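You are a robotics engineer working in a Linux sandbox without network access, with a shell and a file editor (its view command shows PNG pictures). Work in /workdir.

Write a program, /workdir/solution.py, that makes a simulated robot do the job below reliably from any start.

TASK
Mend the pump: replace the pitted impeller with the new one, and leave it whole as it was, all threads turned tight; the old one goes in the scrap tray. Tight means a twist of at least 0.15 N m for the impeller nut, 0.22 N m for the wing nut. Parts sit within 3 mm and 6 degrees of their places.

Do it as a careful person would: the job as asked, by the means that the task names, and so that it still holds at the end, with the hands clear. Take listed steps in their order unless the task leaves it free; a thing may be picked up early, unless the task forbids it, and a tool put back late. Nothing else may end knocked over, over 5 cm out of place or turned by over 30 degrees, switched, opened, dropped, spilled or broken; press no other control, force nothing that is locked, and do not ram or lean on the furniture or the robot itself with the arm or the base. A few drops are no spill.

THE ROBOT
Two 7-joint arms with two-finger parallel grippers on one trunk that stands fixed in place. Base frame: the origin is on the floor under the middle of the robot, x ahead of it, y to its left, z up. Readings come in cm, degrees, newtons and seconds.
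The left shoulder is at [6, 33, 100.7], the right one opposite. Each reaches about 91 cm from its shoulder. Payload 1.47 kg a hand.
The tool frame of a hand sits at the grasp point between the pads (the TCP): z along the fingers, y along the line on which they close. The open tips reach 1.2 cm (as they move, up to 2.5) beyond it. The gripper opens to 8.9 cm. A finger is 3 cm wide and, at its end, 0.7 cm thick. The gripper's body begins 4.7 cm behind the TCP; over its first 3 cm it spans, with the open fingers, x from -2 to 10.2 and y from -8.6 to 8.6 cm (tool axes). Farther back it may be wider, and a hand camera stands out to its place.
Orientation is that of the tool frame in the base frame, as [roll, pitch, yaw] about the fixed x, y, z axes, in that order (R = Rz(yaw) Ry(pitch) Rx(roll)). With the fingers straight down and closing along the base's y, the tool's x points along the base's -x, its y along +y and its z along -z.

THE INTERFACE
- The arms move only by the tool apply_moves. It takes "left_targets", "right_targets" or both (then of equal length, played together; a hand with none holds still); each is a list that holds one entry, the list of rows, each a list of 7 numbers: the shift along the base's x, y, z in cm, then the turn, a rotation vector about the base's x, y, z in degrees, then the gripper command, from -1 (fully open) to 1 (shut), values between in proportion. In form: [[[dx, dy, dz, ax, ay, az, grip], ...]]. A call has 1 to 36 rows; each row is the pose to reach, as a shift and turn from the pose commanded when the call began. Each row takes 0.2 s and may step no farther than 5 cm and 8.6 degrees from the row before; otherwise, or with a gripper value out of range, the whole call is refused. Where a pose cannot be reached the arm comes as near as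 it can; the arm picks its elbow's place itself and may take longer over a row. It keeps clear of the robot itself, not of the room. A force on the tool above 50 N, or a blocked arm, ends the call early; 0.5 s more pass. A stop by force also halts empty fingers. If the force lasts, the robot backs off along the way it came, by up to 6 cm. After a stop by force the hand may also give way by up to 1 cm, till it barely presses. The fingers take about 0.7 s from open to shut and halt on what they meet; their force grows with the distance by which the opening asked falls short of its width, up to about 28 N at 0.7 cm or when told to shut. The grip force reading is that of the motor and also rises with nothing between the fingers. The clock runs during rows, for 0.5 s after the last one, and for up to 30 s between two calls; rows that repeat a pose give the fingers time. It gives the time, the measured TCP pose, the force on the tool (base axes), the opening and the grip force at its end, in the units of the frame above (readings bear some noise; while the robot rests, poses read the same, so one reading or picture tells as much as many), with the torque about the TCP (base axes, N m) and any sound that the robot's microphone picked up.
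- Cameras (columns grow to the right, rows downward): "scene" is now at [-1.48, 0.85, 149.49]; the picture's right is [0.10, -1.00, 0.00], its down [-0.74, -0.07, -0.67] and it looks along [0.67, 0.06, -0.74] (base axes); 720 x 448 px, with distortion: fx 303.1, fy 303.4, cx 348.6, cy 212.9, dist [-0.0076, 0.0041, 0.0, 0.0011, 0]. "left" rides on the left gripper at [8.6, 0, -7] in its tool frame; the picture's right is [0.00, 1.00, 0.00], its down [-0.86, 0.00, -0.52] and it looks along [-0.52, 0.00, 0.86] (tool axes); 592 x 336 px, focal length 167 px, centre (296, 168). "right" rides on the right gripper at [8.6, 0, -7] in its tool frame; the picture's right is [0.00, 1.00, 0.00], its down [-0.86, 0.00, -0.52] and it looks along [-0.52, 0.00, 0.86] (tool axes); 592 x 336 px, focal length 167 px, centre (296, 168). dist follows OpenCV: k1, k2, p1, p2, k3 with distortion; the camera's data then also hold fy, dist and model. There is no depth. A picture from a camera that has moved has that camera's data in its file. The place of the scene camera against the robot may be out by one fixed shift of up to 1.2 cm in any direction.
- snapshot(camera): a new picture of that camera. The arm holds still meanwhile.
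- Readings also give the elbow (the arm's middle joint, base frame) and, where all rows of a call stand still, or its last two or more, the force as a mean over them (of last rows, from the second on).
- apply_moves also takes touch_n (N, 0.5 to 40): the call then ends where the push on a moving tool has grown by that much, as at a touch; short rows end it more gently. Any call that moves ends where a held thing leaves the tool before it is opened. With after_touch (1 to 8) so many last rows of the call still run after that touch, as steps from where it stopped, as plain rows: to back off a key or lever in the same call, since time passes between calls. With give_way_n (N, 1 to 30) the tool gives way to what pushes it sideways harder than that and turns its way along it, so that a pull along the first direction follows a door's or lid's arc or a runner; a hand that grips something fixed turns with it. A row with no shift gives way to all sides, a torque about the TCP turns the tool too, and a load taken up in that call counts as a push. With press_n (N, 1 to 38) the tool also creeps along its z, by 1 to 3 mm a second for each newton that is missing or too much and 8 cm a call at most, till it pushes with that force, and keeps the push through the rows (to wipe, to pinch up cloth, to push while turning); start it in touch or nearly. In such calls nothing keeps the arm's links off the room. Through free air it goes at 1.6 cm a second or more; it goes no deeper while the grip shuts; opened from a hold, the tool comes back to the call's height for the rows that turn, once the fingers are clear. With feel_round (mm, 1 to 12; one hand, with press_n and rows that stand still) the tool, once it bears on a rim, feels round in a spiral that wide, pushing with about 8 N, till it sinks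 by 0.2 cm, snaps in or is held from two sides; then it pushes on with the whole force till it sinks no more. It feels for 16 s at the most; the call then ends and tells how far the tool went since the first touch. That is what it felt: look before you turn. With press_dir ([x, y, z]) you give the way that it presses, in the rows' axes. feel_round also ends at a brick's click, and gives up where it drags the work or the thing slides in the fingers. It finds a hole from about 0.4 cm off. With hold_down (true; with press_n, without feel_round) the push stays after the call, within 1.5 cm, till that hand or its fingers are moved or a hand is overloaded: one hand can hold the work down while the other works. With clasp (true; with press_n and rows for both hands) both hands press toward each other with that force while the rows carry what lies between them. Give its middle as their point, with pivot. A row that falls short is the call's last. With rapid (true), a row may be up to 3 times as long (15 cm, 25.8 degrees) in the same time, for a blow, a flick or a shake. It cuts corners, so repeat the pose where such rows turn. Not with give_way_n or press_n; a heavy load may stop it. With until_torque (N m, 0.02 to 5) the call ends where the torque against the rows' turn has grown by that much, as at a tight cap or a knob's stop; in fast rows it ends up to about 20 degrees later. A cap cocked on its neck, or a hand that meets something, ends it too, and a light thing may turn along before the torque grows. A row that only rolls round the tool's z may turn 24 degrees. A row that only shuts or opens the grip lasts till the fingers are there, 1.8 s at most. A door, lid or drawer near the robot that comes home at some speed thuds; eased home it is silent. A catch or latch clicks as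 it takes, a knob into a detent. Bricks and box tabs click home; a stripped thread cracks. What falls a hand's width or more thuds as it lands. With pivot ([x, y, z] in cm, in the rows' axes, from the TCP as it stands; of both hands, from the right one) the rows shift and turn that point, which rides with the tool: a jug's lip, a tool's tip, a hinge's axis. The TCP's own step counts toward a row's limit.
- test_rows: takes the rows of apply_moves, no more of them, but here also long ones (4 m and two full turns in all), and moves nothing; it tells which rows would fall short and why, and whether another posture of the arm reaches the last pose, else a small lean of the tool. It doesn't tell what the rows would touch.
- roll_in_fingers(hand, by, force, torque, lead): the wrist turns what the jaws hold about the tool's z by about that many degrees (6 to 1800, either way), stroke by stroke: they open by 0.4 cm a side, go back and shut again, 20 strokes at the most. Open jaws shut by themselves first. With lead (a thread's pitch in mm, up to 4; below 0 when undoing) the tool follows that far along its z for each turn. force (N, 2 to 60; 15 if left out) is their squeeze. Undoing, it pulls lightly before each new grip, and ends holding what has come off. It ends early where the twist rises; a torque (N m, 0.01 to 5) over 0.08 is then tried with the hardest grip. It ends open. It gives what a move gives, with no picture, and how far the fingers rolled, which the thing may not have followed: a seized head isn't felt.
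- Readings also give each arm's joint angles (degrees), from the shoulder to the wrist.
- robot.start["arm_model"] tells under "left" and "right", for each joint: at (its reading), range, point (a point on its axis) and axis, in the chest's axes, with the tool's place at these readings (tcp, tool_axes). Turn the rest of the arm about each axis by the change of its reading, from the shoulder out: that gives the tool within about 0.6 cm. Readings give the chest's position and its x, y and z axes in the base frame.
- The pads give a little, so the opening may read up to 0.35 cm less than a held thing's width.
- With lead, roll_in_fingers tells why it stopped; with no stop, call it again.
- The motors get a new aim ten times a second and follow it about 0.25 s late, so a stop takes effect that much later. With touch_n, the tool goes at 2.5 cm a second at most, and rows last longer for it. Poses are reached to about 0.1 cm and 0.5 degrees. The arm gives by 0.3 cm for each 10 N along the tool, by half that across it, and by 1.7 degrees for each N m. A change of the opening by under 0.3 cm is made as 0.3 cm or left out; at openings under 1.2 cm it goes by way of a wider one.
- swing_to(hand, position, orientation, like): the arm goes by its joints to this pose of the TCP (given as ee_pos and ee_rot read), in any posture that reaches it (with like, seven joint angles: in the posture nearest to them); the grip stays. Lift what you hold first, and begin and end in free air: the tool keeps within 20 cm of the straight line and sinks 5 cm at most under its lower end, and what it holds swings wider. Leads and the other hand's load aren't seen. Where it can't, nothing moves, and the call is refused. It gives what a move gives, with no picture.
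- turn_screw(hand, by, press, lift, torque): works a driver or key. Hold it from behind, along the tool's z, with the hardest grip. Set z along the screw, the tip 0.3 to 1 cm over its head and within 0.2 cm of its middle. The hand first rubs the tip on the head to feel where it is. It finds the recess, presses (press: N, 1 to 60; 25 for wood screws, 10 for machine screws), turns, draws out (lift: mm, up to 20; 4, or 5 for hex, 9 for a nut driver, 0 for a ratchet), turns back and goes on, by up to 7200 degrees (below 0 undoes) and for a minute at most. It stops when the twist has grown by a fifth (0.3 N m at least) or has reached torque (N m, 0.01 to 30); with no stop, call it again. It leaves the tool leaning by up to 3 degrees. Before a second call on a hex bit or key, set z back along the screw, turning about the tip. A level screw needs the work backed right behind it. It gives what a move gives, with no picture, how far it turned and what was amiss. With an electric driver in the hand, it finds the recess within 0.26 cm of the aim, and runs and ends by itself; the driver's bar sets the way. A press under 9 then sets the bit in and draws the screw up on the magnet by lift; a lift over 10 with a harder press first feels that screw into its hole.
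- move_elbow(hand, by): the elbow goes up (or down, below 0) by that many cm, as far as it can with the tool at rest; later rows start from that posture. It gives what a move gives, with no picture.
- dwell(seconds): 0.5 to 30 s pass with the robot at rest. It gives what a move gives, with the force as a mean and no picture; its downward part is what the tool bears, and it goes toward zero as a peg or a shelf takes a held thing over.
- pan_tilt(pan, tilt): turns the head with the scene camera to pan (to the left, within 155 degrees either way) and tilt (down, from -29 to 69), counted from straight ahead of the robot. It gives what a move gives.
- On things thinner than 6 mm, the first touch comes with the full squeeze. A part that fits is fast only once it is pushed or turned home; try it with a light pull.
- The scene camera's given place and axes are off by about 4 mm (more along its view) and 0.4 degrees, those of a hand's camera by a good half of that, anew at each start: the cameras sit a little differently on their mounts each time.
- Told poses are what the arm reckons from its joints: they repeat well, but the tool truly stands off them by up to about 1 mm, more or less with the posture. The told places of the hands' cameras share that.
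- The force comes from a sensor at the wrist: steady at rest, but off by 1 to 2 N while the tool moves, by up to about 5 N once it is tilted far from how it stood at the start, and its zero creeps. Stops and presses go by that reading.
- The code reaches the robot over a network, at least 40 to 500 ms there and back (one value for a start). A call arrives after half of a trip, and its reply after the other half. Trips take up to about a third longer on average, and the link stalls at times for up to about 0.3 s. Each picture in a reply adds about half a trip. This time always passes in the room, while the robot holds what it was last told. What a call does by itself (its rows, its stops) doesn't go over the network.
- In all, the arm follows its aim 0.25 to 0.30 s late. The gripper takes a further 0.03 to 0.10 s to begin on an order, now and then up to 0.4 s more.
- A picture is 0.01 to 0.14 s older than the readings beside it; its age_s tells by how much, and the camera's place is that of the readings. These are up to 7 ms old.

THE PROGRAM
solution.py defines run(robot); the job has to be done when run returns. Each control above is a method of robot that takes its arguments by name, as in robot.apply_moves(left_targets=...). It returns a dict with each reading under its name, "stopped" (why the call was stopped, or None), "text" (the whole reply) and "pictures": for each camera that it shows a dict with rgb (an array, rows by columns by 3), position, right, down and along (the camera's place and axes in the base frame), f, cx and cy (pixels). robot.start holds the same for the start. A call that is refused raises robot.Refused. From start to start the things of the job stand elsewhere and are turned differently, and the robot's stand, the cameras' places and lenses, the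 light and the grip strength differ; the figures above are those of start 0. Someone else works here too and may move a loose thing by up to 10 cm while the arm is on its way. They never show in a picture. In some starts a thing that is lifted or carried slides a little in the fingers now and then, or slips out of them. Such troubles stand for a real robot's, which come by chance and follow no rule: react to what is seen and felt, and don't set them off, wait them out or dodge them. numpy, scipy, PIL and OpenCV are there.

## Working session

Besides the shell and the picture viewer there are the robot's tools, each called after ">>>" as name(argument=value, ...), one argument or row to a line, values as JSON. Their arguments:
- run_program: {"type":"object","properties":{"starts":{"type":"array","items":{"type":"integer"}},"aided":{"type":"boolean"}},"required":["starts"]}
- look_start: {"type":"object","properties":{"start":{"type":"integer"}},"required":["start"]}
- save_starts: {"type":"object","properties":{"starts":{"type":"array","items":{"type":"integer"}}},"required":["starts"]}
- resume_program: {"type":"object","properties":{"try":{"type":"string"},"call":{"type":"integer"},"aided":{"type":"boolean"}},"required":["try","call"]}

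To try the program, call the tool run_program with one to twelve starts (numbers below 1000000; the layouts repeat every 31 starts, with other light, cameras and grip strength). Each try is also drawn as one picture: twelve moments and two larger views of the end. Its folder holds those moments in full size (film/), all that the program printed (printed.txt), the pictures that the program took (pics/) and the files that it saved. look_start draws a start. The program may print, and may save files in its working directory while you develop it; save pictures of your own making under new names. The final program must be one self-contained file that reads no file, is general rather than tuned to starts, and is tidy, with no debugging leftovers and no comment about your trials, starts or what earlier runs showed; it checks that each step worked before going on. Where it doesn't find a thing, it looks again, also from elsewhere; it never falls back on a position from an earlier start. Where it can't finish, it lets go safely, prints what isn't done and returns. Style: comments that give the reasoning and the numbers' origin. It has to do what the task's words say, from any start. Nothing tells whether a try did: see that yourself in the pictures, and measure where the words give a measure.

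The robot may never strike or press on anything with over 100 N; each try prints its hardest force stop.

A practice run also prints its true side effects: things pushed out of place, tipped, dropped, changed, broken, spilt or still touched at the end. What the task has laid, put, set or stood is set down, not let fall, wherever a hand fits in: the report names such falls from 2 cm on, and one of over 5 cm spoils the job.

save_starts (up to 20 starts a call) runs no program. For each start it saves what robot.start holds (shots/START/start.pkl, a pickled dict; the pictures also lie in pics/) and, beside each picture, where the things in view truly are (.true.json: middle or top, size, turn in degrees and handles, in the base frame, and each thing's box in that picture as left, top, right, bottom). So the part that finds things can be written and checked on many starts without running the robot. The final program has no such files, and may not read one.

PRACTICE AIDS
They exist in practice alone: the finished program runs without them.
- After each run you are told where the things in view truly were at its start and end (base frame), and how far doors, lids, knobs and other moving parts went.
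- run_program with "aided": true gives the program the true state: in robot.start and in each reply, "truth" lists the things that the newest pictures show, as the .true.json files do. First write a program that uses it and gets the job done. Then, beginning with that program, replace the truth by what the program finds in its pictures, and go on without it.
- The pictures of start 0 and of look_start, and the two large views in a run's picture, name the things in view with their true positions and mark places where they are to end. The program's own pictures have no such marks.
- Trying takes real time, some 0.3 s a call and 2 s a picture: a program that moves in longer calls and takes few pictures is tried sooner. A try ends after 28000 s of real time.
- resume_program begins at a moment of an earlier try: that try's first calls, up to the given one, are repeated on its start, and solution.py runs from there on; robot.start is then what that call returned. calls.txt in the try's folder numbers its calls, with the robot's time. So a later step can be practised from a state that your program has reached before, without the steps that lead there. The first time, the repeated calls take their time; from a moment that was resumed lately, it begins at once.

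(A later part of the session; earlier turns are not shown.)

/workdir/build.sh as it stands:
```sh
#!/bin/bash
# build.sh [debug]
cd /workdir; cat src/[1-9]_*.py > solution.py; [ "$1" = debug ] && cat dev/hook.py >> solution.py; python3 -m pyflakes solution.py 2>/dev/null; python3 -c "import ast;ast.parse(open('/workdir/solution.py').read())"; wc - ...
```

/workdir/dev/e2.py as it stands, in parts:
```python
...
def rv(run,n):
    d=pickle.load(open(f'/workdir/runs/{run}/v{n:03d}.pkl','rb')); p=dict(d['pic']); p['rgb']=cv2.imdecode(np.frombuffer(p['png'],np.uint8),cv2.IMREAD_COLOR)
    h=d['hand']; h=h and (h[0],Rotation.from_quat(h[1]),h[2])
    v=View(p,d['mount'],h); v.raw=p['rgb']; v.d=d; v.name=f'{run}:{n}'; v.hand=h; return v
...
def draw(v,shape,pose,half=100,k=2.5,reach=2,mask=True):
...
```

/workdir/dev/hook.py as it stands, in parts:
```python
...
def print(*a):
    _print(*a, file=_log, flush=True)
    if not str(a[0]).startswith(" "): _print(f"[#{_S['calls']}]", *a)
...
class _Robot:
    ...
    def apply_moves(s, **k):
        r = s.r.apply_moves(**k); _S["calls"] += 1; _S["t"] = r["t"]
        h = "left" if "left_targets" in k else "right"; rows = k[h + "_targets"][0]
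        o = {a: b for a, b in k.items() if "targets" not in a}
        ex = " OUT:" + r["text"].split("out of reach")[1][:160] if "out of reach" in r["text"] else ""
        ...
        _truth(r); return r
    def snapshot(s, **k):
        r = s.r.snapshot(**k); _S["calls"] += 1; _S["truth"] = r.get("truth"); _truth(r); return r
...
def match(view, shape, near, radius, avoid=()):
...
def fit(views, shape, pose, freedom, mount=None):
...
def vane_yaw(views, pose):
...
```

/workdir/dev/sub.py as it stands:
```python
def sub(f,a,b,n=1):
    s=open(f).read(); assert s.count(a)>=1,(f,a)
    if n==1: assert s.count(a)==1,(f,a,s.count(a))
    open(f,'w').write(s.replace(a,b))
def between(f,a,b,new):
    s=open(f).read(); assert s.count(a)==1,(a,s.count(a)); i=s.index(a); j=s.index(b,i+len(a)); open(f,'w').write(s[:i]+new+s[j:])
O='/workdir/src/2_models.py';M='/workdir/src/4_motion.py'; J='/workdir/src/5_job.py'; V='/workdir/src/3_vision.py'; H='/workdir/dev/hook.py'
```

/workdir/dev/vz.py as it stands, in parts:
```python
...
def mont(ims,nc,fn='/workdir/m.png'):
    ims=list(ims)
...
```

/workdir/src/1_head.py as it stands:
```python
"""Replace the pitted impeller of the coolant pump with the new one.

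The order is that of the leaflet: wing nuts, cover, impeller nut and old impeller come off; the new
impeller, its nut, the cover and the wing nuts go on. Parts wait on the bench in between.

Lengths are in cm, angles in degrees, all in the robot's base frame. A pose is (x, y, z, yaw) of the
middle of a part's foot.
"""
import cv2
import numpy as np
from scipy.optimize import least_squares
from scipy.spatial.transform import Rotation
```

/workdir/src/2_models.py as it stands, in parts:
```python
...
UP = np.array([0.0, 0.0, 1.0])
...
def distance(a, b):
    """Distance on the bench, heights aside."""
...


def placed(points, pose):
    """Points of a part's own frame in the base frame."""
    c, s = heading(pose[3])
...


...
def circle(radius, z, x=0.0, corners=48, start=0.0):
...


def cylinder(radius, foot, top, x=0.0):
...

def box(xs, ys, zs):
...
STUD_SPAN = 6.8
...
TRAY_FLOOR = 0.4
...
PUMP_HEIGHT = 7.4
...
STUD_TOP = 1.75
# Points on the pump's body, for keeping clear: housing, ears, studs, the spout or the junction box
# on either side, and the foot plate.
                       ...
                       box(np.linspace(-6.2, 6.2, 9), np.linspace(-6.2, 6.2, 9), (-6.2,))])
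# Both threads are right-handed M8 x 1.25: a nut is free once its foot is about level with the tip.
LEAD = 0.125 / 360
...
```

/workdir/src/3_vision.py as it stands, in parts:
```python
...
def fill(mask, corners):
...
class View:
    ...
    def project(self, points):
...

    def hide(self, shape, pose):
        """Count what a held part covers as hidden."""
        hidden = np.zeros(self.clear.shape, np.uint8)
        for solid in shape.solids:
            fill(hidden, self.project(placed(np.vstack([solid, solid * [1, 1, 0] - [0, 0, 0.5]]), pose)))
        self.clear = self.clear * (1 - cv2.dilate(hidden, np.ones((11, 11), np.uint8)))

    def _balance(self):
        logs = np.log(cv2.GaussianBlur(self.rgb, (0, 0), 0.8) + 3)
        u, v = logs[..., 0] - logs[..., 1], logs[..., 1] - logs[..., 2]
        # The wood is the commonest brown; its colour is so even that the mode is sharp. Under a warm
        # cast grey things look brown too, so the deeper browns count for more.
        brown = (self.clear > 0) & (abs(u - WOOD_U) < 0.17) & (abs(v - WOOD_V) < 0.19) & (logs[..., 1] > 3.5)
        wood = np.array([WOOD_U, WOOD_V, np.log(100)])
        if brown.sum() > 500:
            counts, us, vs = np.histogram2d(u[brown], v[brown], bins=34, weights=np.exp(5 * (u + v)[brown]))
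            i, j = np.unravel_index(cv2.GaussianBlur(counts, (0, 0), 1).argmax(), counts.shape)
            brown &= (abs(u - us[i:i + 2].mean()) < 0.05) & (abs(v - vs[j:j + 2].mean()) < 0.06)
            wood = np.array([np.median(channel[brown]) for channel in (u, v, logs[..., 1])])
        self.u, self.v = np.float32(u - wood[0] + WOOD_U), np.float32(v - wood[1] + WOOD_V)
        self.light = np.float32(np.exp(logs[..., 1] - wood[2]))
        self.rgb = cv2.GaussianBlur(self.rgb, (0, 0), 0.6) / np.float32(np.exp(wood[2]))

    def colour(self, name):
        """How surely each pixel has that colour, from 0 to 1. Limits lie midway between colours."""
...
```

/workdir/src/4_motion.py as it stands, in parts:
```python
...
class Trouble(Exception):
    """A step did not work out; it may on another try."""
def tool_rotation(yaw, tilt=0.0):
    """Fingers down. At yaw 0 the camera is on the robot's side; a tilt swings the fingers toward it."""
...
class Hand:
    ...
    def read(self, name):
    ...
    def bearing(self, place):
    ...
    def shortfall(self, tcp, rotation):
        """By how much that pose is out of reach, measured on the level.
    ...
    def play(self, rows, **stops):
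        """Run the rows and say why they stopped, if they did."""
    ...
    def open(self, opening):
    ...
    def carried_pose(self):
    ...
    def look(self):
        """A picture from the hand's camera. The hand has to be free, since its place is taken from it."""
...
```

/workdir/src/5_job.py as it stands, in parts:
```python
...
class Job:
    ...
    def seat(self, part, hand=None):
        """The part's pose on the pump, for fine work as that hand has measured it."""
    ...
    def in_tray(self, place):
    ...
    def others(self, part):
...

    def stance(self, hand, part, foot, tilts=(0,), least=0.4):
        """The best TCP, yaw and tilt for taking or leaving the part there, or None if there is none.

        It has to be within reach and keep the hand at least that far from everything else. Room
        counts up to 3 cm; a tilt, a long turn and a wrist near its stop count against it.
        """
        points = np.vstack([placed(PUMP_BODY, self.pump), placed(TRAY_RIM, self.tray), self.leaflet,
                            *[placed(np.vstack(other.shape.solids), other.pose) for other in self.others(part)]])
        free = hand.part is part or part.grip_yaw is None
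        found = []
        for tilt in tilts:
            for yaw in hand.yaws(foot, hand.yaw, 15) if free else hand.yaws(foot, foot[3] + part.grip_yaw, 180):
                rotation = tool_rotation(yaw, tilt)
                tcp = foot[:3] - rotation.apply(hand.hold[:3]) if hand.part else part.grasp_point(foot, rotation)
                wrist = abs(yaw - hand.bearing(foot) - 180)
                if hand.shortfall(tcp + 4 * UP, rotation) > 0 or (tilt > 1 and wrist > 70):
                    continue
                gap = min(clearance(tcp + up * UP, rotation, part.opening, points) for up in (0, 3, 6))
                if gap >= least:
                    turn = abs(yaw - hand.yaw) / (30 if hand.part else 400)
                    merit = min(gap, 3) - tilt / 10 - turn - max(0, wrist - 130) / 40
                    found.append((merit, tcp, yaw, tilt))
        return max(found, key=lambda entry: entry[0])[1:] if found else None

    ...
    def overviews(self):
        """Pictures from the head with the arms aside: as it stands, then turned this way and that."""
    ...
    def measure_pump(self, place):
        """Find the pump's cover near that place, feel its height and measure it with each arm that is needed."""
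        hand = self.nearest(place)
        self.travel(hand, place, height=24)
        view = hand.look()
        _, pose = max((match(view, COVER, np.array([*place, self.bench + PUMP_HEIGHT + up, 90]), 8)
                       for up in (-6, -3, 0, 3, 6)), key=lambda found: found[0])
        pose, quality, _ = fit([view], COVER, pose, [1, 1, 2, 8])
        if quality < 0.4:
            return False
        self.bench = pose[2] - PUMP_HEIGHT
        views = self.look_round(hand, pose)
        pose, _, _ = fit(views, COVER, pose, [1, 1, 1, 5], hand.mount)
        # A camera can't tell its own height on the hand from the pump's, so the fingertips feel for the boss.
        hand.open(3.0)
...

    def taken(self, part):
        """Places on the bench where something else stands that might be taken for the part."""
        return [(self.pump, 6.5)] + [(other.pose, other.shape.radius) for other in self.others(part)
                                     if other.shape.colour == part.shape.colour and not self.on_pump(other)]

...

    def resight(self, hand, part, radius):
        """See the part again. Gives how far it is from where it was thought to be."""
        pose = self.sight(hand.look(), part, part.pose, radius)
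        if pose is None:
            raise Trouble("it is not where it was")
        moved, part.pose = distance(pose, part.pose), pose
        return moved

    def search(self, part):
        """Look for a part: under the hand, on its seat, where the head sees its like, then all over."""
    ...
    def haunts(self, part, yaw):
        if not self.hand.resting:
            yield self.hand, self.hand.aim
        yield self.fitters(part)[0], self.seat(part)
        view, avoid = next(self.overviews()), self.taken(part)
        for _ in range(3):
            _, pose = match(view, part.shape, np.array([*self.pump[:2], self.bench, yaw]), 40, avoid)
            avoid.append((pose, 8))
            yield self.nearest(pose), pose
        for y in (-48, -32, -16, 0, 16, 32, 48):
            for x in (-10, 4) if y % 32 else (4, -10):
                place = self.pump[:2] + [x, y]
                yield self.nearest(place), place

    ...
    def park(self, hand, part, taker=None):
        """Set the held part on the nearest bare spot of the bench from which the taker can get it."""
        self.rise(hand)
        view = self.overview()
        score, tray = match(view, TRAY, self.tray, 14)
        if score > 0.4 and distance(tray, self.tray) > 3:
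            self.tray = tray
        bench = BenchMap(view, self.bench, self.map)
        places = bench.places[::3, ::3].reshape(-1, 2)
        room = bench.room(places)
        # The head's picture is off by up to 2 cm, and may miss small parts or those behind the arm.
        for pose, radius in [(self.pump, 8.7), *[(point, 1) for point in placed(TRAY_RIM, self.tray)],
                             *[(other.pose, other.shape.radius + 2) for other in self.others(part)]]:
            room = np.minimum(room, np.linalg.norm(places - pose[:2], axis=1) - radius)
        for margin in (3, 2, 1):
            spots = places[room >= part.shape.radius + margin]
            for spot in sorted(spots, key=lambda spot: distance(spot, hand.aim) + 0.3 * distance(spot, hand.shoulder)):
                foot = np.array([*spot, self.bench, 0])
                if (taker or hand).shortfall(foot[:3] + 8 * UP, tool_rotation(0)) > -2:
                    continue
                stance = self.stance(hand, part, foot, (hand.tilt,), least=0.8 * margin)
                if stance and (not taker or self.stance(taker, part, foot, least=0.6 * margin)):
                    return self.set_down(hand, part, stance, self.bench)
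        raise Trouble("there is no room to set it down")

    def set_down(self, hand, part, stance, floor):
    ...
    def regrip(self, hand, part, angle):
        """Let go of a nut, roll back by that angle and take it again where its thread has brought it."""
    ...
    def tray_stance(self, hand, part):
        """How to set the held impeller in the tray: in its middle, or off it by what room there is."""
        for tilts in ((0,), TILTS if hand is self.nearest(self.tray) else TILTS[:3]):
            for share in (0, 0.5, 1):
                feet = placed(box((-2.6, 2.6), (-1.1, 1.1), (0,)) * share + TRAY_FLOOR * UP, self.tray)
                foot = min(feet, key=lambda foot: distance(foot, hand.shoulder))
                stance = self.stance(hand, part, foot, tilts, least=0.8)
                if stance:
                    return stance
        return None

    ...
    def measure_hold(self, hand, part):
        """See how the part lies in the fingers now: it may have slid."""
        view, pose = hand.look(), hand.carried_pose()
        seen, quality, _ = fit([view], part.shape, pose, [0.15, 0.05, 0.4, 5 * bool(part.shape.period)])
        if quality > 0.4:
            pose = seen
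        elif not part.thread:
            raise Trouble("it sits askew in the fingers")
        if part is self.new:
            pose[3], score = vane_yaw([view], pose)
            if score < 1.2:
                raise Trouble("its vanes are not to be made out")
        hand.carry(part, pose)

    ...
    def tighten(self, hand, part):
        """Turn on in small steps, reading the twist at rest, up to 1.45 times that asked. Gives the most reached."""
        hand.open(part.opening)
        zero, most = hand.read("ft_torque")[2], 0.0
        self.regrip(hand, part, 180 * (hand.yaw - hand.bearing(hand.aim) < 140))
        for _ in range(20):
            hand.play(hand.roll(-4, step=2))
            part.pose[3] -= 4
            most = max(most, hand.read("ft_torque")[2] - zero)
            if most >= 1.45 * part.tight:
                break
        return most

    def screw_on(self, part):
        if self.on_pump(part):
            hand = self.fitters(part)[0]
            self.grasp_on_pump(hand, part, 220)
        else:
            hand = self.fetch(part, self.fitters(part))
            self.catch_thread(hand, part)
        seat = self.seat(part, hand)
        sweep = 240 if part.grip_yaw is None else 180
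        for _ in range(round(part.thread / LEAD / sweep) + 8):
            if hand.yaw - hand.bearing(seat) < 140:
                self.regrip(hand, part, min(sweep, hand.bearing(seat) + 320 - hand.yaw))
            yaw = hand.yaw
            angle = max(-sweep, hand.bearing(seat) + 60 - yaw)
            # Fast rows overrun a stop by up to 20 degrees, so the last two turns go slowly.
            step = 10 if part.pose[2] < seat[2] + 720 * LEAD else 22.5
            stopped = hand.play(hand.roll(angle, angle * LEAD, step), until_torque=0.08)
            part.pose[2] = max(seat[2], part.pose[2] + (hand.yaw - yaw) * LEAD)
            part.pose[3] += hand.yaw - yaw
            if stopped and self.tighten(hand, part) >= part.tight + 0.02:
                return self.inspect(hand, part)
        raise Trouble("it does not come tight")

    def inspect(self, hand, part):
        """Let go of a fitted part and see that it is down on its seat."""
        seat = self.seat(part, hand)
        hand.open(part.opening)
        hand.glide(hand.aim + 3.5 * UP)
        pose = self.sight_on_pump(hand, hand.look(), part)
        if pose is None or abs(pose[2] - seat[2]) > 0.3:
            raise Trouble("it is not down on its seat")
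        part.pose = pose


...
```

>>> resume_program(
  try="018_start5",
  call=247,
  aided=true,
)

```text
start 5: the program ran to its end; ended at 682 s after 25 calls; force stops 0; side effects: pump impeller is still touched; pump nut is still touched; picture: runs/020_start5/film.png
truly, at the start (base frame, cm): new impeller middle [63.4, -24.2, 75.3], turned 162.0 degrees; pump cover middle [68.0, -10.0, 83.2], turned -90.0 degrees; wing nut middle [68.0, -3.2, 83.4], turned -90.0 degrees; wing nut middle [68.0, -16.8, 83.4], turned -90.0 degrees; scrap tray top [64.2, 5.0, 74.4], turned 12.0 degrees; scrap tray middle [64.2, 5.0, 75.5], turned 12.0 degrees
truly, at the end (base frame, cm): new impeller middle [68.0, -10.0, 81.1], turned -150.0 degrees; pump cover middle [59.5, -41.0, 75.8], turned -90.0 degrees; impeller nut middle [68.0, -10.0, 83.2], turned 139.0 degrees; wing nut middle [53.3, -4.9, 75.1], turned 177.0 degrees; wing nut middle [55.0, -18.5, 75.1], turned -112.0 degrees; pitted impeller middle [64.2, 4.9, 75.7], turned -89.0 degrees; scrap tray top [64.2, 5.0, 74.4], turned 12.0 degrees; scrap tray middle [64.2, 5.0, 75.5], turned 12.0 degrees; leaflet middle [93.0, -9.8, 87.3], turned -98.0 degrees
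start 42.8 Tz 0.12 w 2.2 [134.0]
roll 28.3 Tz 0.01 w 3.25 [133.0]
['fingers rolled: 1.0', 'strokes: 2', 'stopped: the twist at the wrist rose to the torque asked for'] the twist at the wrist rose to the torque asked for
roll -91.7 Tz 0.0 w 3.25 [131.0]
['fingers rolled: 120.0', 'strokes: 2'] None
roll -91.5 Tz 0.0 w 3.25 [129.0]
['fingers rolled: 120.0', 'strokes: 2'] None
shut -91.5 Tz 0.0 w 2.17 [129.0]
 -90.3 Tz -0.13 w 2.17 [129.0] |  -88.8 Tz -0.07 w 2.17 [129.0] |  -87.4 Tz -0.14 w 2.17 [130.0] |  -86.0 Tz -0.11 w 2.17 [130.0] |  -84.7 Tz -0.15 w 2.17 [130.0] |  -83.0 Tz -0.2 w 2.17 [130.0] |  -81.6 Tz -0.19 w 2.17 [131.0] |  -80.2 Tz -0.19 w 2.17 [131.0] |  -78.6 Tz -0.19 w 2.17 [131.0] |  -77.2 Tz -0.17 w 2.17 [132.0] |  -75.6 Tz -0.17 w 2.17 [132.0] |  -74.1 Tz -0.17 w 2.17 [132.0] |  -72.5 Tz -0.14 w 2.17 [133.0] |  -71.0 Tz -0.13 w 2.2 [133.0] |  -69.7 Tz -0.13 w 2.2 [133.0] |  -67.9 Tz -0.1 w 2.2 [134.0] |  -66.3 Tz -0.1 w 2.2 [135.0] |  -64.7 Tz -0.09 w 2.2 [137.0] |  -63.2 Tz -0.1 w 2.2 [138.0] |  -61.8 Tz -0.09 w 2.2 [139.0] |
```

```bash
cd /workdir; for r in runs/018_start{3,5,8,12}; do echo $r; grep -a -E "screw_on|T wing nut \[6[78]" $r/printed.txt | tail -150 | awk '/T wing nut/{if(on)printf "(y%s) ",$9; next} /STOP|torque grew/{on=1; print ""} /inspect/{on=0} on{for(i=1;i<=NF;i++){if($i=="Tz")tz=$(i+1); if($i=="w")w=$(i+1)}; if(w<2)printf "%s ",tz; else printf "[z %s] ",tz} END{print ""}'; done; echo; grep -a -A14 -m1 "lift_off>unscrew" runs/018_start5/printed.txt | cut -c1-200 | head -5
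```

```text
runs/018_start3

-0.06 (y147.0) [z 0.01] 0.06 0.09 (y144.0) 0.1 (y141.0) 0.12 (y140.0) 0.12 (y139.0) 0.16 (y138.0) 0.16 (y137.0) 0.2 (y133.0) 0.32 (y130.0) 0.4 (y127.0) 
-0.03 (y104.0) [z 0.0] 0.06 0.07 (y100.0) 0.09 (y97.0) 0.11 (y96.0) 0.12 (y94.0) 0.11 (y93.0) 0.12 0.18 (y90.0) 0.23 (y86.0) 0.37 (y83.0) 
runs/018_start5

-0.07 (y132.0) [z 0.0] -0.02 (y133.0) 0.07 (y129.0) 0.13 0.12 (y127.0) 0.15 (y126.0) 0.13 (y125.0) 0.16 (y124.0) 0.21 (y121.0) 0.3 (y117.0) 0.37 (y114.0) 
-0.07 (y145.0) [z 0.0] 0.05 0.08 (y142.0) 0.11 (y140.0) 0.12 (y139.0) 0.14 (y138.0) 0.19 (y137.0) 0.22 (y134.0) 0.27 (y130.0) 0.41 (y127.0) 
runs/018_start8

-0.08 (y95.0) [z -0.01] 0.0 0.06 (y91.0) 0.1 (y89.0) 0.1 (y87.0) 0.12 (y86.0) 0.12 0.16 (y83.0) 0.21 (y80.0) 0.33 (y76.0) 
-0.11 (y100.0) [z -0.01] 0.02 0.1 0.11 0.12 (y99.0) 0.15 (y98.0) 0.17 (y95.0) 0.25 (y91.0) 0.3 (y88.0) 0.45 (y84.0) 
runs/018_start12

-0.08 (y142.0) [z 0.0] 0.03 0.07 (y138.0) 0.08 (y137.0) 0.1 (y136.0) 0.11 (y135.0) 0.16 (y134.0) 0.15 (y133.0) 0.16 (y132.0) 0.27 (y128.0) 0.33 (y125.0) 
-0.07 (y91.0) [z 0.0] 0.02 0.1 0.15 (y90.0) 0.12 0.15 (y89.0) 0.22 (y85.0) 0.26 (y82.0) 0.36 (y79.0) 

  #26 47 take_off>lift_off>unscrew r n8 [  0.     0.     0.41 180.  ]  -> [67.97, -16.8, 85.26] [179.9, 0.3, 90.1] F[2.0, 0.7, -7.3] Tz -0.01 w 1.57 g 27.6 q 6 -73  
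            T wing nut [68.0, -16.8] foot 82.4 yaw 89.0 tilt 0
  #27 52 take_off>lift_off>unscrew>regrip r n11 [   0.      0.     -0.35 -180.  ]  -> [67.98, -16.8, 85.27] [180.0, -0.1, -90.2] F[-1.7, 1.2, 0.6] Tz -0.01 w 1.57 g 28.0 q -25 94  
  #28 54 take_off>lift_off>unscrew r n8 [  0.     0.     0.41 180.  ]  -> [67.98, -16.85, 85.36] [-180.0, 0.0, 89.8] F[1.5, 0.7, -7.2] Tz 0.03 w 1.57 g 27.7 q 7 -72  
            T wing nut [68.0, -16.8] foot 82.4 yaw -91.0 tilt 0
```

```bash
cd /workdir; cat > solution.py <<'E'
import numpy as np
def run(robot):
    def show(r,tag):
        h=H; t=[x for x in r.get('truth') or [] if x['name']=='impeller nut']
        print(tag,r[h+'_ee_rot'][2],'Tz',r[h+'_ft_torque'][2],'w',r[h+'_grip_width'],[(x['yaw']) for x in t],(r['stopped'] or '')[:40],end=' | ' if tag=='' else '\n')
    s=robot.start; H='left' if s['left_ee_pos'][2]<88 else 'right'
    show(robot.snapshot(camera=H)|{k:v for k,v in s.items() if k.startswith(H)},'start')
    mv=lambda rows,**k: robot.apply_moves(**{H+'_targets':[rows]},**k)
    def roll(a,step,g): n=int(np.ceil(abs(a)/step)); return [[0,0,0,0,0,a*i/n,g] for i in range(1,n+1)]
    back=lambda a: mv([[0,0,0,0,0,0,0.23]]+roll(a,22.5,0.23)+[[0,0,0,0,0,a,1]])
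    back(60)
    for step,tq in ((10,None),(10,None),(22.5,None),(22.5,None),(6.7,None),(6.7,0.22),(6.7,0.25),(22.5,None)):
        r=mv(roll(-240,step,1),**({'until_torque':tq} if tq else {})); show(r,f'stroke {step} {tq}')
        back((102.8-r[H+'_ee_rot'][2])%360)
    for k in range(14): show(mv(roll(-3,1.5,1)),'')
    print()
    for k in range(20): show(mv([[0,0,0,0,0,2,1]]),'')
E
```

```text
(no output)
```

>>> resume_program(
  try="018_start5",
  call=247,
  aided=true,
)

```text
start 5: the program ran to its end; ended at 727 s after 52 calls; force stops 0; side effects: pump nut is still touched; picture: runs/021_start5/film.png
truly, at the start (base frame, cm): new impeller middle [63.4, -24.2, 75.3], turned 162.0 degrees; pump cover middle [68.0, -10.0, 83.2], turned -90.0 degrees; wing nut middle [68.0, -3.2, 83.4], turned -90.0 degrees; wing nut middle [68.0, -16.8, 83.4], turned -90.0 degrees; scrap tray top [64.2, 5.0, 74.4], turned 12.0 degrees; scrap tray middle [64.2, 5.0, 75.5], turned 12.0 degrees
truly, at the end (base frame, cm): new impeller middle [68.0, -10.0, 81.1], turned -151.0 degrees; pump cover middle [59.5, -41.0, 75.8], turned -90.0 degrees; impeller nut middle [68.0, -10.0, 83.2], turned 130.0 degrees; wing nut middle [53.3, -4.9, 75.1], turned 177.0 degrees; wing nut middle [55.0, -18.5, 75.1], turned -112.0 degrees; pitted impeller middle [64.2, 4.9, 75.7], turned -89.0 degrees; scrap tray top [64.2, 5.0, 74.4], turned 12.0 degrees; scrap tray middle [64.2, 5.0, 75.5], turned 12.0 degrees; leaflet middle [93.0, -9.8, 87.3], turned -98.0 degrees
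start 42.8 Tz 0.12 w 2.2 [134.0] 
stroke 10 None -137.3 Tz 0.03 w 2.2 [132.0] 
stroke 10 None -137.3 Tz 0.17 w 2.2 [131.0] 
stroke 22.5 None -137.0 Tz 0.18 w 2.2 [130.0] 
stroke 22.5 None -137.3 Tz 0.17 w 2.2 [130.0] 
stroke 6.7 None -137.2 Tz 0.1 w 2.2 [129.0] 
stroke 6.7 0.22 68.6 Tz -0.1 w 2.17 [128.0] stopped in row 7 (right hand): the torqu
stroke 6.7 0.25 22.4 Tz -0.09 w 2.17 [128.0] stopped in row 14 (right hand): the torq
stroke 22.5 None -136.6 Tz 0.14 w 2.17 [127.0] 
 100.1 Tz 0.12 w 2.17 [127.0]  |  97.1 Tz 0.09 w 2.17 [127.0]  |  93.9 Tz 0.11 w 2.17 [127.0]  |  90.8 Tz 0.16 w 2.17 [127.0]  |  87.7 Tz 0.2 w 2.17 [127.0]  |  85.2 Tz 0.19 w 2.2 [127.0]  |  81.7 Tz 0.14 w 2.2 [127.0]  |  78.9 Tz 0.16 w 2.2 [127.0]  |  75.9 Tz 0.15 w 2.17 [127.0]  |  73.1 Tz 0.17 w 2.17 [127.0]  |  70.0 Tz 0.18 w 2.17 [127.0]  |  67.0 Tz 0.2 w 2.17 [127.0]  |  63.9 Tz 0.19 w 2.17 [127.0]  |  60.8 Tz 0.16 w 2.2 [126.0]  | 
 61.9 Tz -0.14 w 2.2 [127.0]  |  64.0 Tz -0.11 w 2.17 [127.0]  |  66.4 Tz -0.09 w 2.17 [127.0]  |  68.3 Tz -0.11 w 2.17 [127.0]  |  70.3 Tz -0.13 w 2.17 [127.0]  |  72.1 Tz -0.14 w 2.17 [127.0]  |  74.2 Tz -0.19 w 2.17 [127.0]  |  75.9 Tz -0.21 w 2.17 [127.0]  |  78.1 Tz -0.14 w 2.17 [128.0]  |  80.1 Tz -0.17 w 2.2 [128.0]  |  82.2 Tz -0.18 w 2.2 [128.0]  |  84.0 Tz -0.16 w 2.2 [128.0]  |  86.3 Tz -0.12 w 2.2 [129.0]  |  88.2 Tz -0.15 w 2.17 [129.0]  |  90.3 Tz -0.12 w 2.17 [129.0]  |  92.1 Tz -0.15 w 2.17 [129.0]  |  94.0 Tz -0.17 w 2.17 [129.0]  |  96.2 Tz -0.18 w 2.17 [130.0]  |  98.1 Tz -0.18 w 2.17 [130.0]  |  99.9 Tz -0.16 w 2.17 [130.0]  |
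```

```bash
cd /workdir; cat > /tmp/p1.py <<'E'
exec(open('/workdir/dev/sub.py').read())
sub('/workdir/src/1_head.py','import cv2\n','import copy\n\nimport cv2\n')
# --- pump as solids
between(O,'# Points on the pump\'s body','# Both threads','''# The pump's body: housing, ears, the spout or the junction box on either side, and the foot plate.
PUMP_SOLIDS = [cylinder(5.6, -PUMP_HEIGHT, 0.5), box((-8.7, 8.7), (-1.2, 1.2), (-1, 0.5)),
               box((-STUD_SPAN, STUD_SPAN), (-0.4, 0.4), (0, STUD_TOP)), box((-3.2, 3.2), (-7.9, 7.9), (-3, -0.2)),
               box((-6.2, 6.2), (-6.2, 6.2), (-PUMP_HEIGHT, -6.2))]
# Points on its upper side, for keeping clear.
PUMP_BODY = np.vstack([circle(5.6, 0.5), box(np.linspace(-8.7, 8.7, 13), (-1.2, 1.2), (0.5,)),
                       box((-STUD_SPAN, 0, STUD_SPAN), (0,), (STUD_TOP,)),
                       box(np.linspace(-3.2, 3.2, 5), (-7.9, -6.7, 6.7, 7.9), (-0.2,)),
                       box(np.linspace(-6.2, 6.2, 9), np.linspace(-6.2, 6.2, 9), (-6.2,))])
''')
# --- views
between(V,'    def hide(self, shape, pose):','    def _balance','''    def without(self, things):
        """This view with some things, each given as (solids, pose), counted as hidden."""
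        hidden = np.zeros(self.clear.shape, np.uint8)
        for solids, pose in things:
            for solid in solids:
                corners = placed(np.vstack([solid, solid - 0.5 * UP]), pose)
                if ((corners - self.place) @ self.axes[:, 2]).min() > 1:
                    fill(hidden, self.project(corners))
        return self._limited(1 - cv2.dilate(hidden, np.ones((5, 5), np.uint8)))

    def of_bench(self):
        """This view with all beyond the bench counted as hidden: the floor is as grey as steel."""
        ground = np.uint8(np.maximum(self.colour("wood"), self.colour("red")) * self.clear > 0.5)
        ground = cv2.morphologyEx(ground, cv2.MORPH_OPEN, np.ones((3, 3), np.uint8))
        count, labels, stats, _ = cv2.connectedComponentsWithStats(ground)
        areas = stats[1:, cv2.CC_STAT_AREA]
        bench = np.zeros(ground.shape, np.uint8)
        if count > 1:
            fill(bench, np.argwhere(np.isin(labels, 1 + np.flatnonzero(areas > 0.1 * areas.max())))[:, ::-1])
        return self._limited(bench)

    def _limited(self, mask):
        view = copy.copy(self)
        view.clear = self.clear * mask
        return view

''')
between(J,'    def taken(self, part):','    def resight','''    def bench_view(self, view, part):
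        """The view of the bench alone, without the pump and the other parts of that colour."""
        return view.of_bench().without([(PUMP_SOLIDS, self.pump)] + [
            (other.shape.solids, other.pose) for other in self.others(part) if other.shape.colour == part.shape.colour])

    def sight(self, view, part, near, radius):
        """The part's pose if the view shows it standing on the bench within radius of near, else None."""
        view = self.bench_view(view, part)
        for reach in sorted({1.5, radius}):
            score, pose = match(view, part.shape, near, reach)
            if score > 0.3:
                pose[2] = self.bench + TRAY_FLOOR * self.in_tray(pose)
                pose, quality, _ = fit([view], part.shape, pose, [0.5, 0.5, 0, 8 * bool(part.shape.period)])
                if quality > 0.55:
                    return pose
        return None

    def sight_on_pump(self, hand, view, part):
        """The part's pose if the view shows it on its seat or higher up on its stud or shaft, else None."""
        found = [(0.35, None)]
        for up in np.arange(0, max(part.thread, STUD_TOP - part.seat[2] - 0.4) + 0.2, 0.4):
            near = np.append(self.seat(part, hand)[:3] + up * UP, part.pose[3])
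            score, pose = match(view, part.shape, near, 0.1)
            if score > 0.2:
                pose[:2] = near[:2]
                for _ in range(2):
                    pose, quality, _ = fit([view], part.shape, pose, [0.03, 0.03, 0.4, 8 * bool(part.shape.period)])
                # A fit from far off that has strayed to this height has not settled.
                if abs(pose[2] - near[2]) < 0.45:
                    found.append((quality, pose))
        return max(found, key=lambda entry: entry[0])[1]

''')
sub(J,'''        view, avoid = next(self.overviews()), self.taken(part)
''','''        view, avoid = self.bench_view(next(self.overviews()), part), []
''')
sub(J,'''            view = hand.look()
            view.hide(part.shape, hand.carried_pose())
''','''            view = hand.look().without([(part.shape.solids, hand.carried_pose())])
''')
# --- stance with an explicit hold, parking with room
sub(J,'''    def stance(self, hand, part, foot, tilts=(0,), least=0.4):
        """The best TCP, yaw and tilt for taking or leaving the part there, or None if there is none.
''','''    def stance(self, hand, part, foot, tilts=(0,), least=0.4, held=False):
        """The best TCP, yaw and tilt for taking the part there, or leaving it if held. None if there is none.
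''')
sub(J,'free = hand.part is part or part.grip_yaw is None','free = held or part.grip_yaw is None')
sub(J,'rotation.apply(hand.hold[:3]) if hand.part else','rotation.apply(hand.hold[:3]) if held else')
sub(J,'(30 if hand.part else 400)','(30 if held else 400)')
sub(J,'stance = self.stance(hand, part, foot, tilts, least=0.8)','stance = self.stance(hand, part, foot, tilts, least=0.8, held=True)')
between(J,'        for margin in (3, 2, 1):','        raise Trouble("there is no room','''        # A centimetre more room, up to 5, is worth a way that is 4 cm longer.
        margins = np.minimum(room - part.shape.radius, 5)
        costs = (np.linalg.norm(places - hand.aim[:2], axis=1) - 4 * margins
                 + 0.3 * np.linalg.norm(places - hand.shoulder[:2], axis=1))
        for i in sorted(np.flatnonzero(margins >= 1), key=costs.__getitem__):
            foot, least = np.array([*places[i], self.bench, 0]), min(0.6 * margins[i], 2)
            if (taker or hand).shortfall(foot[:3] + 8 * UP, tool_rotation(0)) > -2:
                continue
            stance = self.stance(hand, part, foot, (hand.tilt,), least, held=True)
            if stance:
                foot[3] = stance[1] + hand.hold[3]
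                if self.stance(taker or hand, part, foot, least=least):
                    return self.set_down(hand, part, stance, self.bench)
''')
# --- vanes
sub(J,'''            pose[3], score = vane_yaw([view], pose)
            if score < 1.2:
                raise Trouble("its vanes are not to be made out")
''','''            pose[3], _ = vane_yaw([view], pose)
''')
sub(J,'''        view, pose = hand.look(), hand.carried_pose()
        seen, quality, _ = fit([view], part.shape, pose, [0.15, 0.05, 0.4, 5 * bool(part.shape.period)])
''','''        view, pose = hand.look(), hand.carried_pose()
        seen, quality, _ = max((fit([view], part.shape, pose - [0, 0, slide, 0],
                                    [0.15, 0.05, 0.4, 5 * bool(part.shape.period)]) for slide in (0, 0.4, 0.8)),
                               key=lambda found: round(found[1], 1))
''')
# --- tightening
sub(J,'''        for _ in range(20):
            hand.play(hand.roll(-4, step=2))
            part.pose[3] -= 4
''','''        for _ in range(24):
            hand.play(hand.roll(-3, step=1.5))
            part.pose[3] -= 3
''')
sub(J,'''            if stopped and self.tighten(hand, part) >= part.tight + 0.02:
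                return self.inspect(hand, part)
''','''            if stopped and self.tighten(hand, part) >= part.tight + 0.02:
                # The fingers slip on the round nut at about 0.2 N m. Its knurl jerks them as they do,
                # and each such stroke takes it a degree further.
                for _ in range(6 * (part.grip_yaw is None)):
                    self.regrip(hand, part, hand.bearing(seat) + 300 - hand.yaw)
                    hand.play(hand.roll(-sweep, step=10))
                return self.inspect(hand, part)
''')
sub(J,'abs(pose[2] - seat[2]) > 0.3:','abs(pose[2] - seat[2]) > 0.4:')
E
python3 /tmp/p1.py && ./build.sh debug
cat > dev/e3.py <<'E'
exec(open('/workdir/dev/e2.py').read()); exec(open('/workdir/src/5_job.py').read())
cv2.setNumThreads(1)
NAMES={'wing nut':0,'pump cover':2,'impeller nut':3,'pitted impeller':4,'new impeller':5}
class FakeRobot: start={'chest position':[0,0,100.7],'arm_model':{s:{'point':[[6,33*k,0]]} for s,k in(('left',1),('right',-1))},'left_ee_pos':[0,0,0],'left_ee_rot':[180,0,180],'right_ee_pos':[0,0,0],'right_ee_rot':[180,0,180]}
def job_for(run,v):
    """a Job whose state is the truth at that view"""
    j=Job(FakeRobot); t0=rv(run,2).d['truth']
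    c=[t for t in t0 if t['name']=='pump cover'][0]; j.pump=np.array([*c['centre'][:2],81.4,c['yaw']]); j.bench=74.0
    for h in j.hands: h.pump=j.pump
    j.tray=np.array([0,100,74.,0]); k=0
    for t in v.d['truth'] or []:
        if t['name']=='scrap tray' and 'centre' in t: j.tray=np.array([*t['centre'][:2],74,t['yaw']])
        if t['name'] in NAMES:
            p=j.parts[NAMES[t['name']]+(k if t['name']=='wing nut' else 0)]; k+=t['name']=='wing nut'
            p.pose=np.array([*t['centre'][:2],t['foot_top_z'][0],t['yaw']]); p.true=t
    return j
E
cat > dev/t22.py <<'E'
exec(open('/workdir/dev/e3.py').read())
import re
from multiprocessing import Pool
def work(a):
    run,n=a; v=rv(run,n); out=[]
    if v.hand is None or not v.d['truth'] or not re.search('resight|search',v.d['where']): return out
    j=job_for(run,v)
    for p in j.parts:
        here=p.pose is not None and distance(p.pose,v.hand[0])<2.5 and p.pose[2]<74.6
        if not here and p not in (j.nut,j.old,j.wing_nuts[0]): continue
        bv=j.bench_view(v,p); near=np.array([*v.hand[0][:2],74.,0]) if not here else p.pose+[.3,-.3,0,20]
        s,q=match(bv,p.shape,near,1.5 if here else 13); qq=0
        if s>0.2: q,qq,_=fit([bv],p.shape,q,[.5,.5,0,8*bool(p.shape.period)])
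        out.append((run,n,p.name,'here' if here else 'far' if p.pose is not None and distance(q,p.pose)<1.5 else 'false',s,qq,distance(q,p.pose) if p.pose is not None else 99,q[0],q[1]))
    return out
jobs=[(r,int(f[-7:-4])) for r in ['018_start10','018_start9','018_start13','018_start7','018_start14','017_start0'] for f in sorted(glob.glob('/workdir/runs/'+r+'/v*.pkl'))]
with Pool(2) as P: res=sum(P.map(work,jobs,8),[])
for name in sorted({r[2] for r in res}):
  for kind in ('here','far','false'):
    T=np.array([r[4:7] for r in res if r[2]==name and r[3]==kind])
    if len(T): pc=[0,5,50] if kind!='false' else [90,98,100]; print(name,kind,len(T),'s',np.percentile(T[:,0],pc),'q',np.percentile(T[:,1],pc),'d',T[:,2].max().round(2))
for r in res:
    if (r[3]=='here' and r[5]<0.7) or (r[3]=='false' and r[5]>0.5 and r[4]>0.3): print(r[:4],np.array(r[4:]))
E
time python3 dev/t22.py
```

```text
1411 solution.py
cover here 15 s [0.743 0.757 0.789] q [0.885 0.929 1.   ] d 0.28
impeller nut here 24 s [0.442 0.474 0.653] q [0.54  0.725 1.   ] d 0.47
impeller nut far 23 s [0.526 0.527 0.66 ] q [0.519 0.595 1.   ] d 0.88
impeller nut false 135 s [0.496 0.525 0.568] q [0.152 0.321 0.419] d 99.0
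new impeller here 56 s [0.857 0.868 0.902] q [0.53  0.755 0.972] d 0.23
pitted impeller here 14 s [0.512 0.518 0.613] q [0.768 0.862 0.968] d 0.32
pitted impeller false 168 s [0.391 0.437 0.496] q [0.    0.172 0.36 ] d 99.0
wing nut here 51 s [0.753 0.776 0.871] q [0.692 0.752 0.906] d 0.2
wing nut far 39 s [0.559 0.571 0.734] q [0.098 0.205 0.86 ] d 1.07
wing nut false 131 s [0.5   0.5   0.676] q [0.   0.   0.34] d 45.61
('018_start10', 25, 'new impeller', 'here') [  0.932   0.619   0.18   68.567 -24.723]
('018_start10', 26, 'new impeller', 'here') [  0.922   0.53    0.185  68.55  -24.722]
('018_start10', 28, 'new impeller', 'here') [  0.926   0.646   0.231  55.132 -15.48 ]
('018_start9', 53, 'wing nut', 'here') [  0.796   0.692   0.09   61.037 -13.917]
('018_start7', 39, 'impeller nut', 'here') [  0.442   0.54    0.474  51.819 -16.619]
real	0m37.437s
user	1m7.640s
sys	0m5.753s
```

```bash
cd /workdir; cat > dev/t23.py <<'E'
exec(open('/workdir/dev/e3.py').read())
ims=[]
for run,n,k,near in [('018_start7',39,3,None),('018_start10',26,5,None),('018_start13',26,0,(62.354,4.8)),('018_start14',31,0,(70.8,-25.5)),('018_start14',36,0,(59.6,1.5)),('018_start7',30,0,(70.8,-14.8))]:
    v=rv(run,n); j=job_for(run,v); p=j.parts[k]
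    if near: p=min([w for w in j.wing_nuts if w.pose is not None],key=lambda w:distance(w.pose,near))
    bv=j.bench_view(v,p); s,q=match(bv,p.shape,p.pose+[.3,-.3,0,20],1.5); q2,qq,_=fit([bv],p.shape,q,[.5,.5,0,8*bool(p.shape.period)])
    print(run,n,v.d['where'],p.pose,q,q2,round(s,2),round(qq,2),v.mount)
    ims.append(draw(bv,p.shape,q2,half=70,k=3))
mont(ims,3)
E
python3 dev/t23.py
```

```text
Traceback (most recent call last):
  File "/workdir/dev/t23.py", line 7, in <module>
    print(run,n,v.d['where'],p.pose,q,q2,round(s,2),round(qq,2),v.mount)
                                                                ^^^^^^^
AttributeError: 'View' object has no attribute 'mount'. Did you mean: 'remount'?
```

View /workdir/m.png

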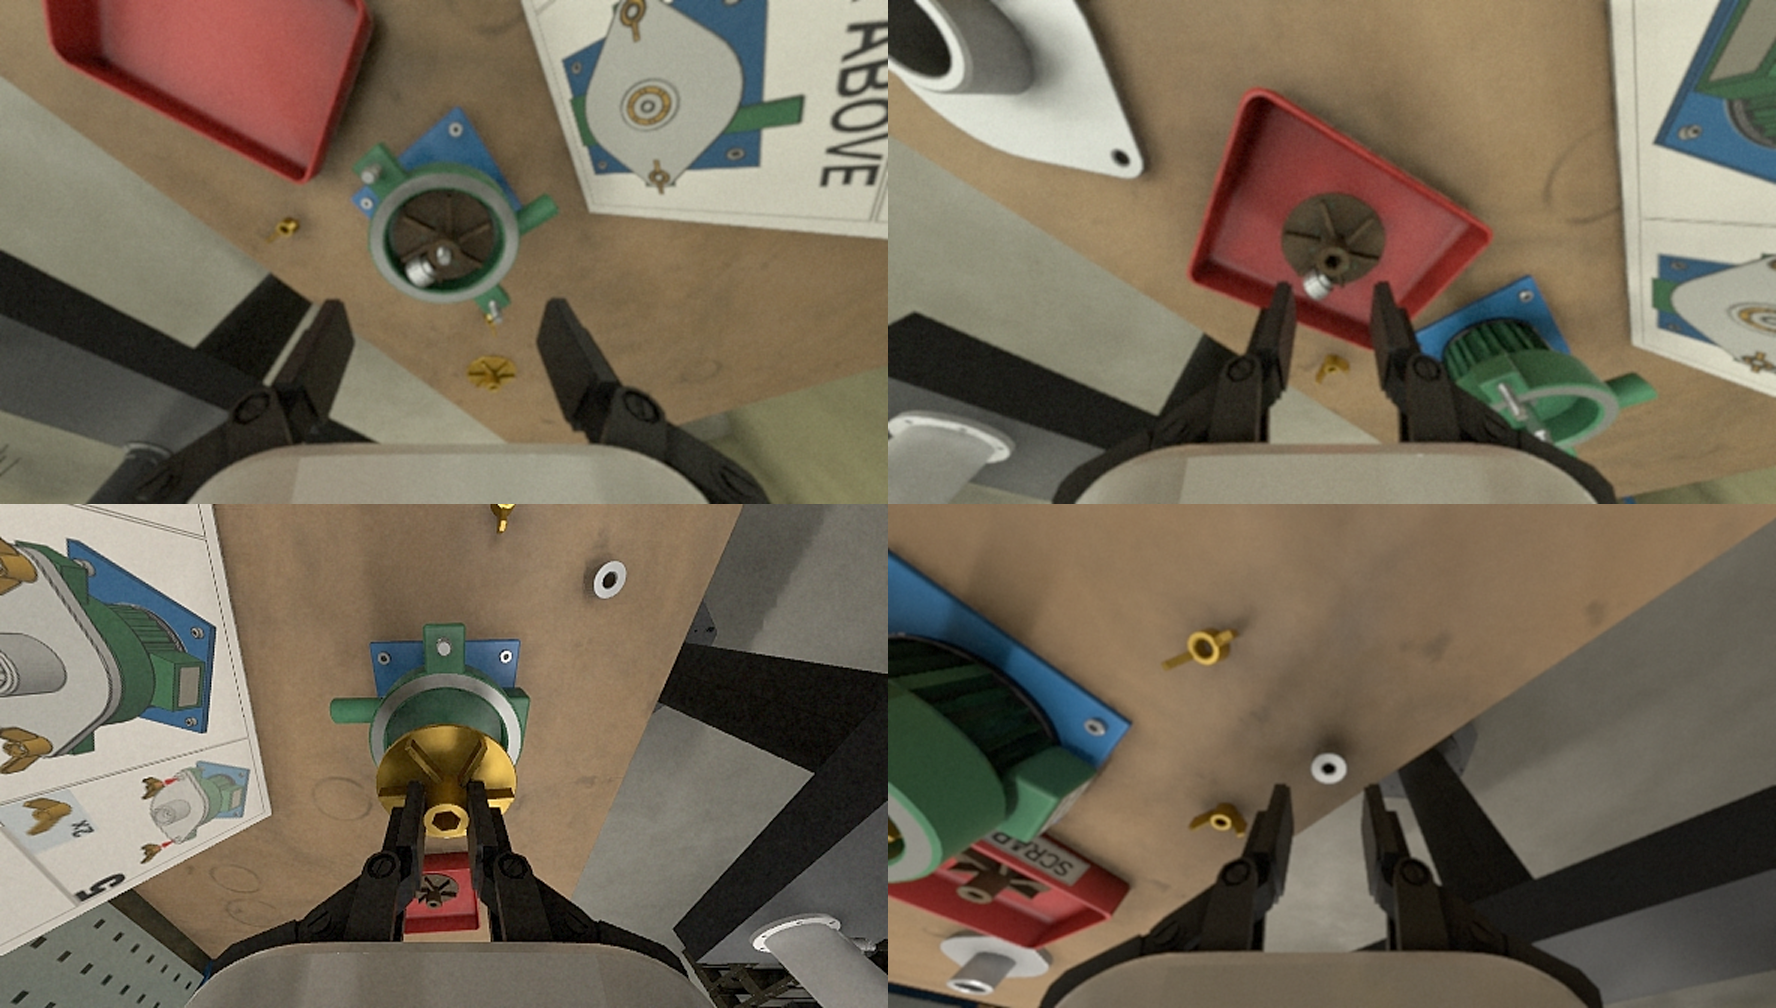

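```bash
cd /workdir; sed -i 's/,v.mount)/)/' dev/t23.py; python3 dev/t23.py
```

```text
018_start7 39 screw_on>fetch>pick_up>resight [ 52.1 -17.   74.   30. ] [ 51.98 -16.7   74.    50.  ] [ 51.819 -16.619  74.     50.   ] 0.44 0.54
018_start10 26 put_on>fetch>pick_up>resight [  68.6  -24.9   74.  -157. ] [  68.522  -24.696   74.    -137.   ] [  68.55   -24.722   74.    -137.   ] 0.92 0.53
018_start13 26 scrap>scrap>fetch>pick_up>resight [62.6  4.  74.  82. ] [62.774  3.889 74.    79.5  ] [62.728  3.855 74.    82.249] 0.93 0.92
018_start14 31 put_on>fetch>pick_up>resight [ 71.5 -26.   74.  -37. ] [ 71.611 -25.985  74.    -39.5  ] [ 71.531 -26.045  74.    -38.043] 0.92 0.87
018_start14 36 screw_on>fetch>pick_up>resight [59.5  2.5 74.  99. ] [ 59.737   2.578  74.    104.   ] [ 59.663   2.61   74.    101.25 ] 0.91 0.9
018_start7 30 put_on>fetch>pick_up>resight [ 71.6 -15.4  74.  -37. ] [ 71.774 -15.197  74.    -39.5  ] [ 71.699 -15.274  74.    -37.936] 0.92 0.87
```

View /workdir/m.png

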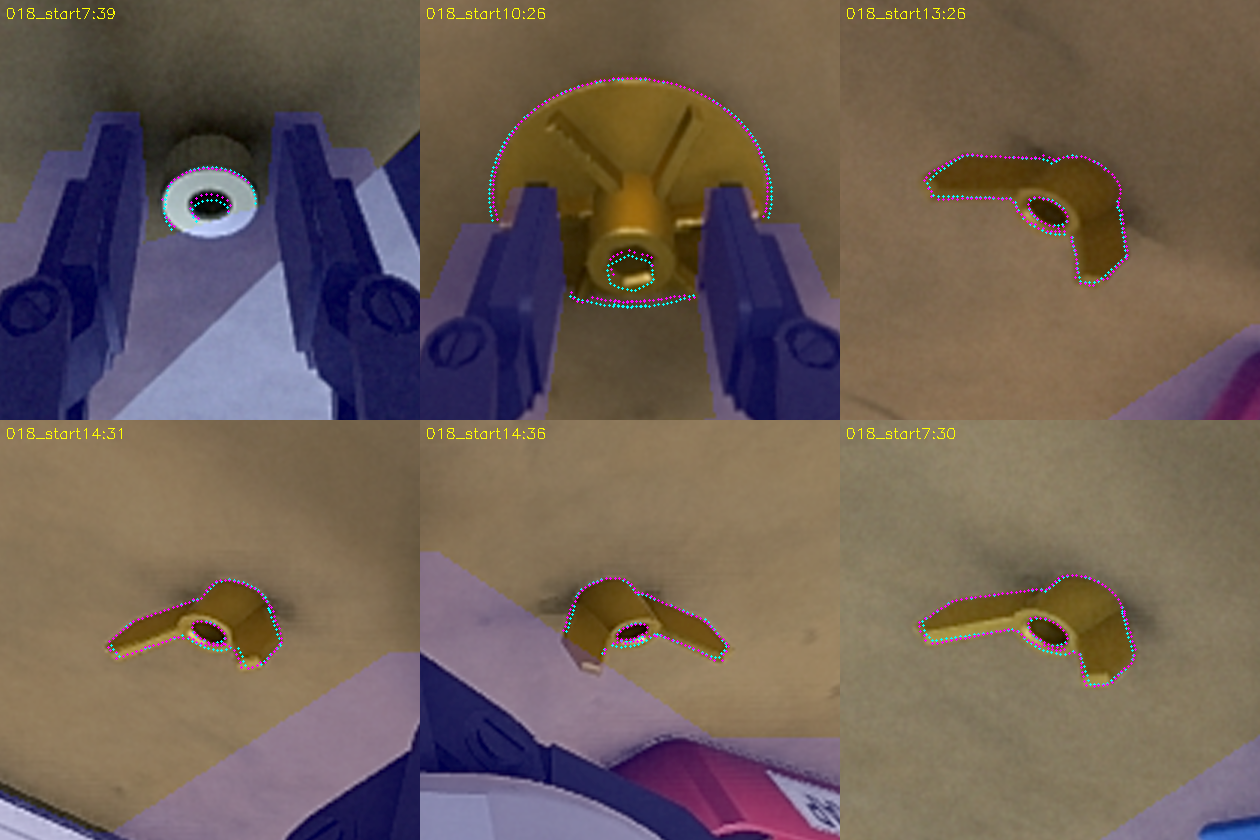

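```bash
cd /workdir; cat > /tmp/p2.py <<'E'
exec(open('/workdir/dev/sub.py').read())
sub(V,'areas > 0.1 * areas.max()','areas > 0.01 * areas.max()')
between(J,'    def sight(self, view, part, near, radius):','    def sight_on_pump','''    def sight(self, view, part, near, radius):
        """The part's pose if the view shows it standing on the bench within radius of near, else None."""
        view = self.bench_view(view, part)
        if radius > 2:
            # Its outline changes with the place in the picture, so it is matched again where it seems to be.
            _, near = match(view, part.shape, near, radius)
        score, pose = match(view, part.shape, near, 1.5)
        if score < 0.3:
            return None
        pose[2] = self.bench + TRAY_FLOOR * self.in_tray(pose)
        pose, quality, _ = fit([view], part.shape, pose, [0.5, 0.5, 0, 8 * bool(part.shape.period)])
        return pose if quality > (0.55 if radius > 2 else 0.4) else None

''')
sub(J,'''        pose = self.sight(hand.look(), part, part.pose, radius)
        if pose is None:
''','''        view = hand.look()
        pose = self.sight(view, part, part.pose, 1.5)
        if pose is None:
            pose = self.sight(view, part, part.pose, radius)
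        if pose is None:
''')
E
python3 /tmp/p2.py && ./build.sh debug
```

```text
1415 solution.py
```

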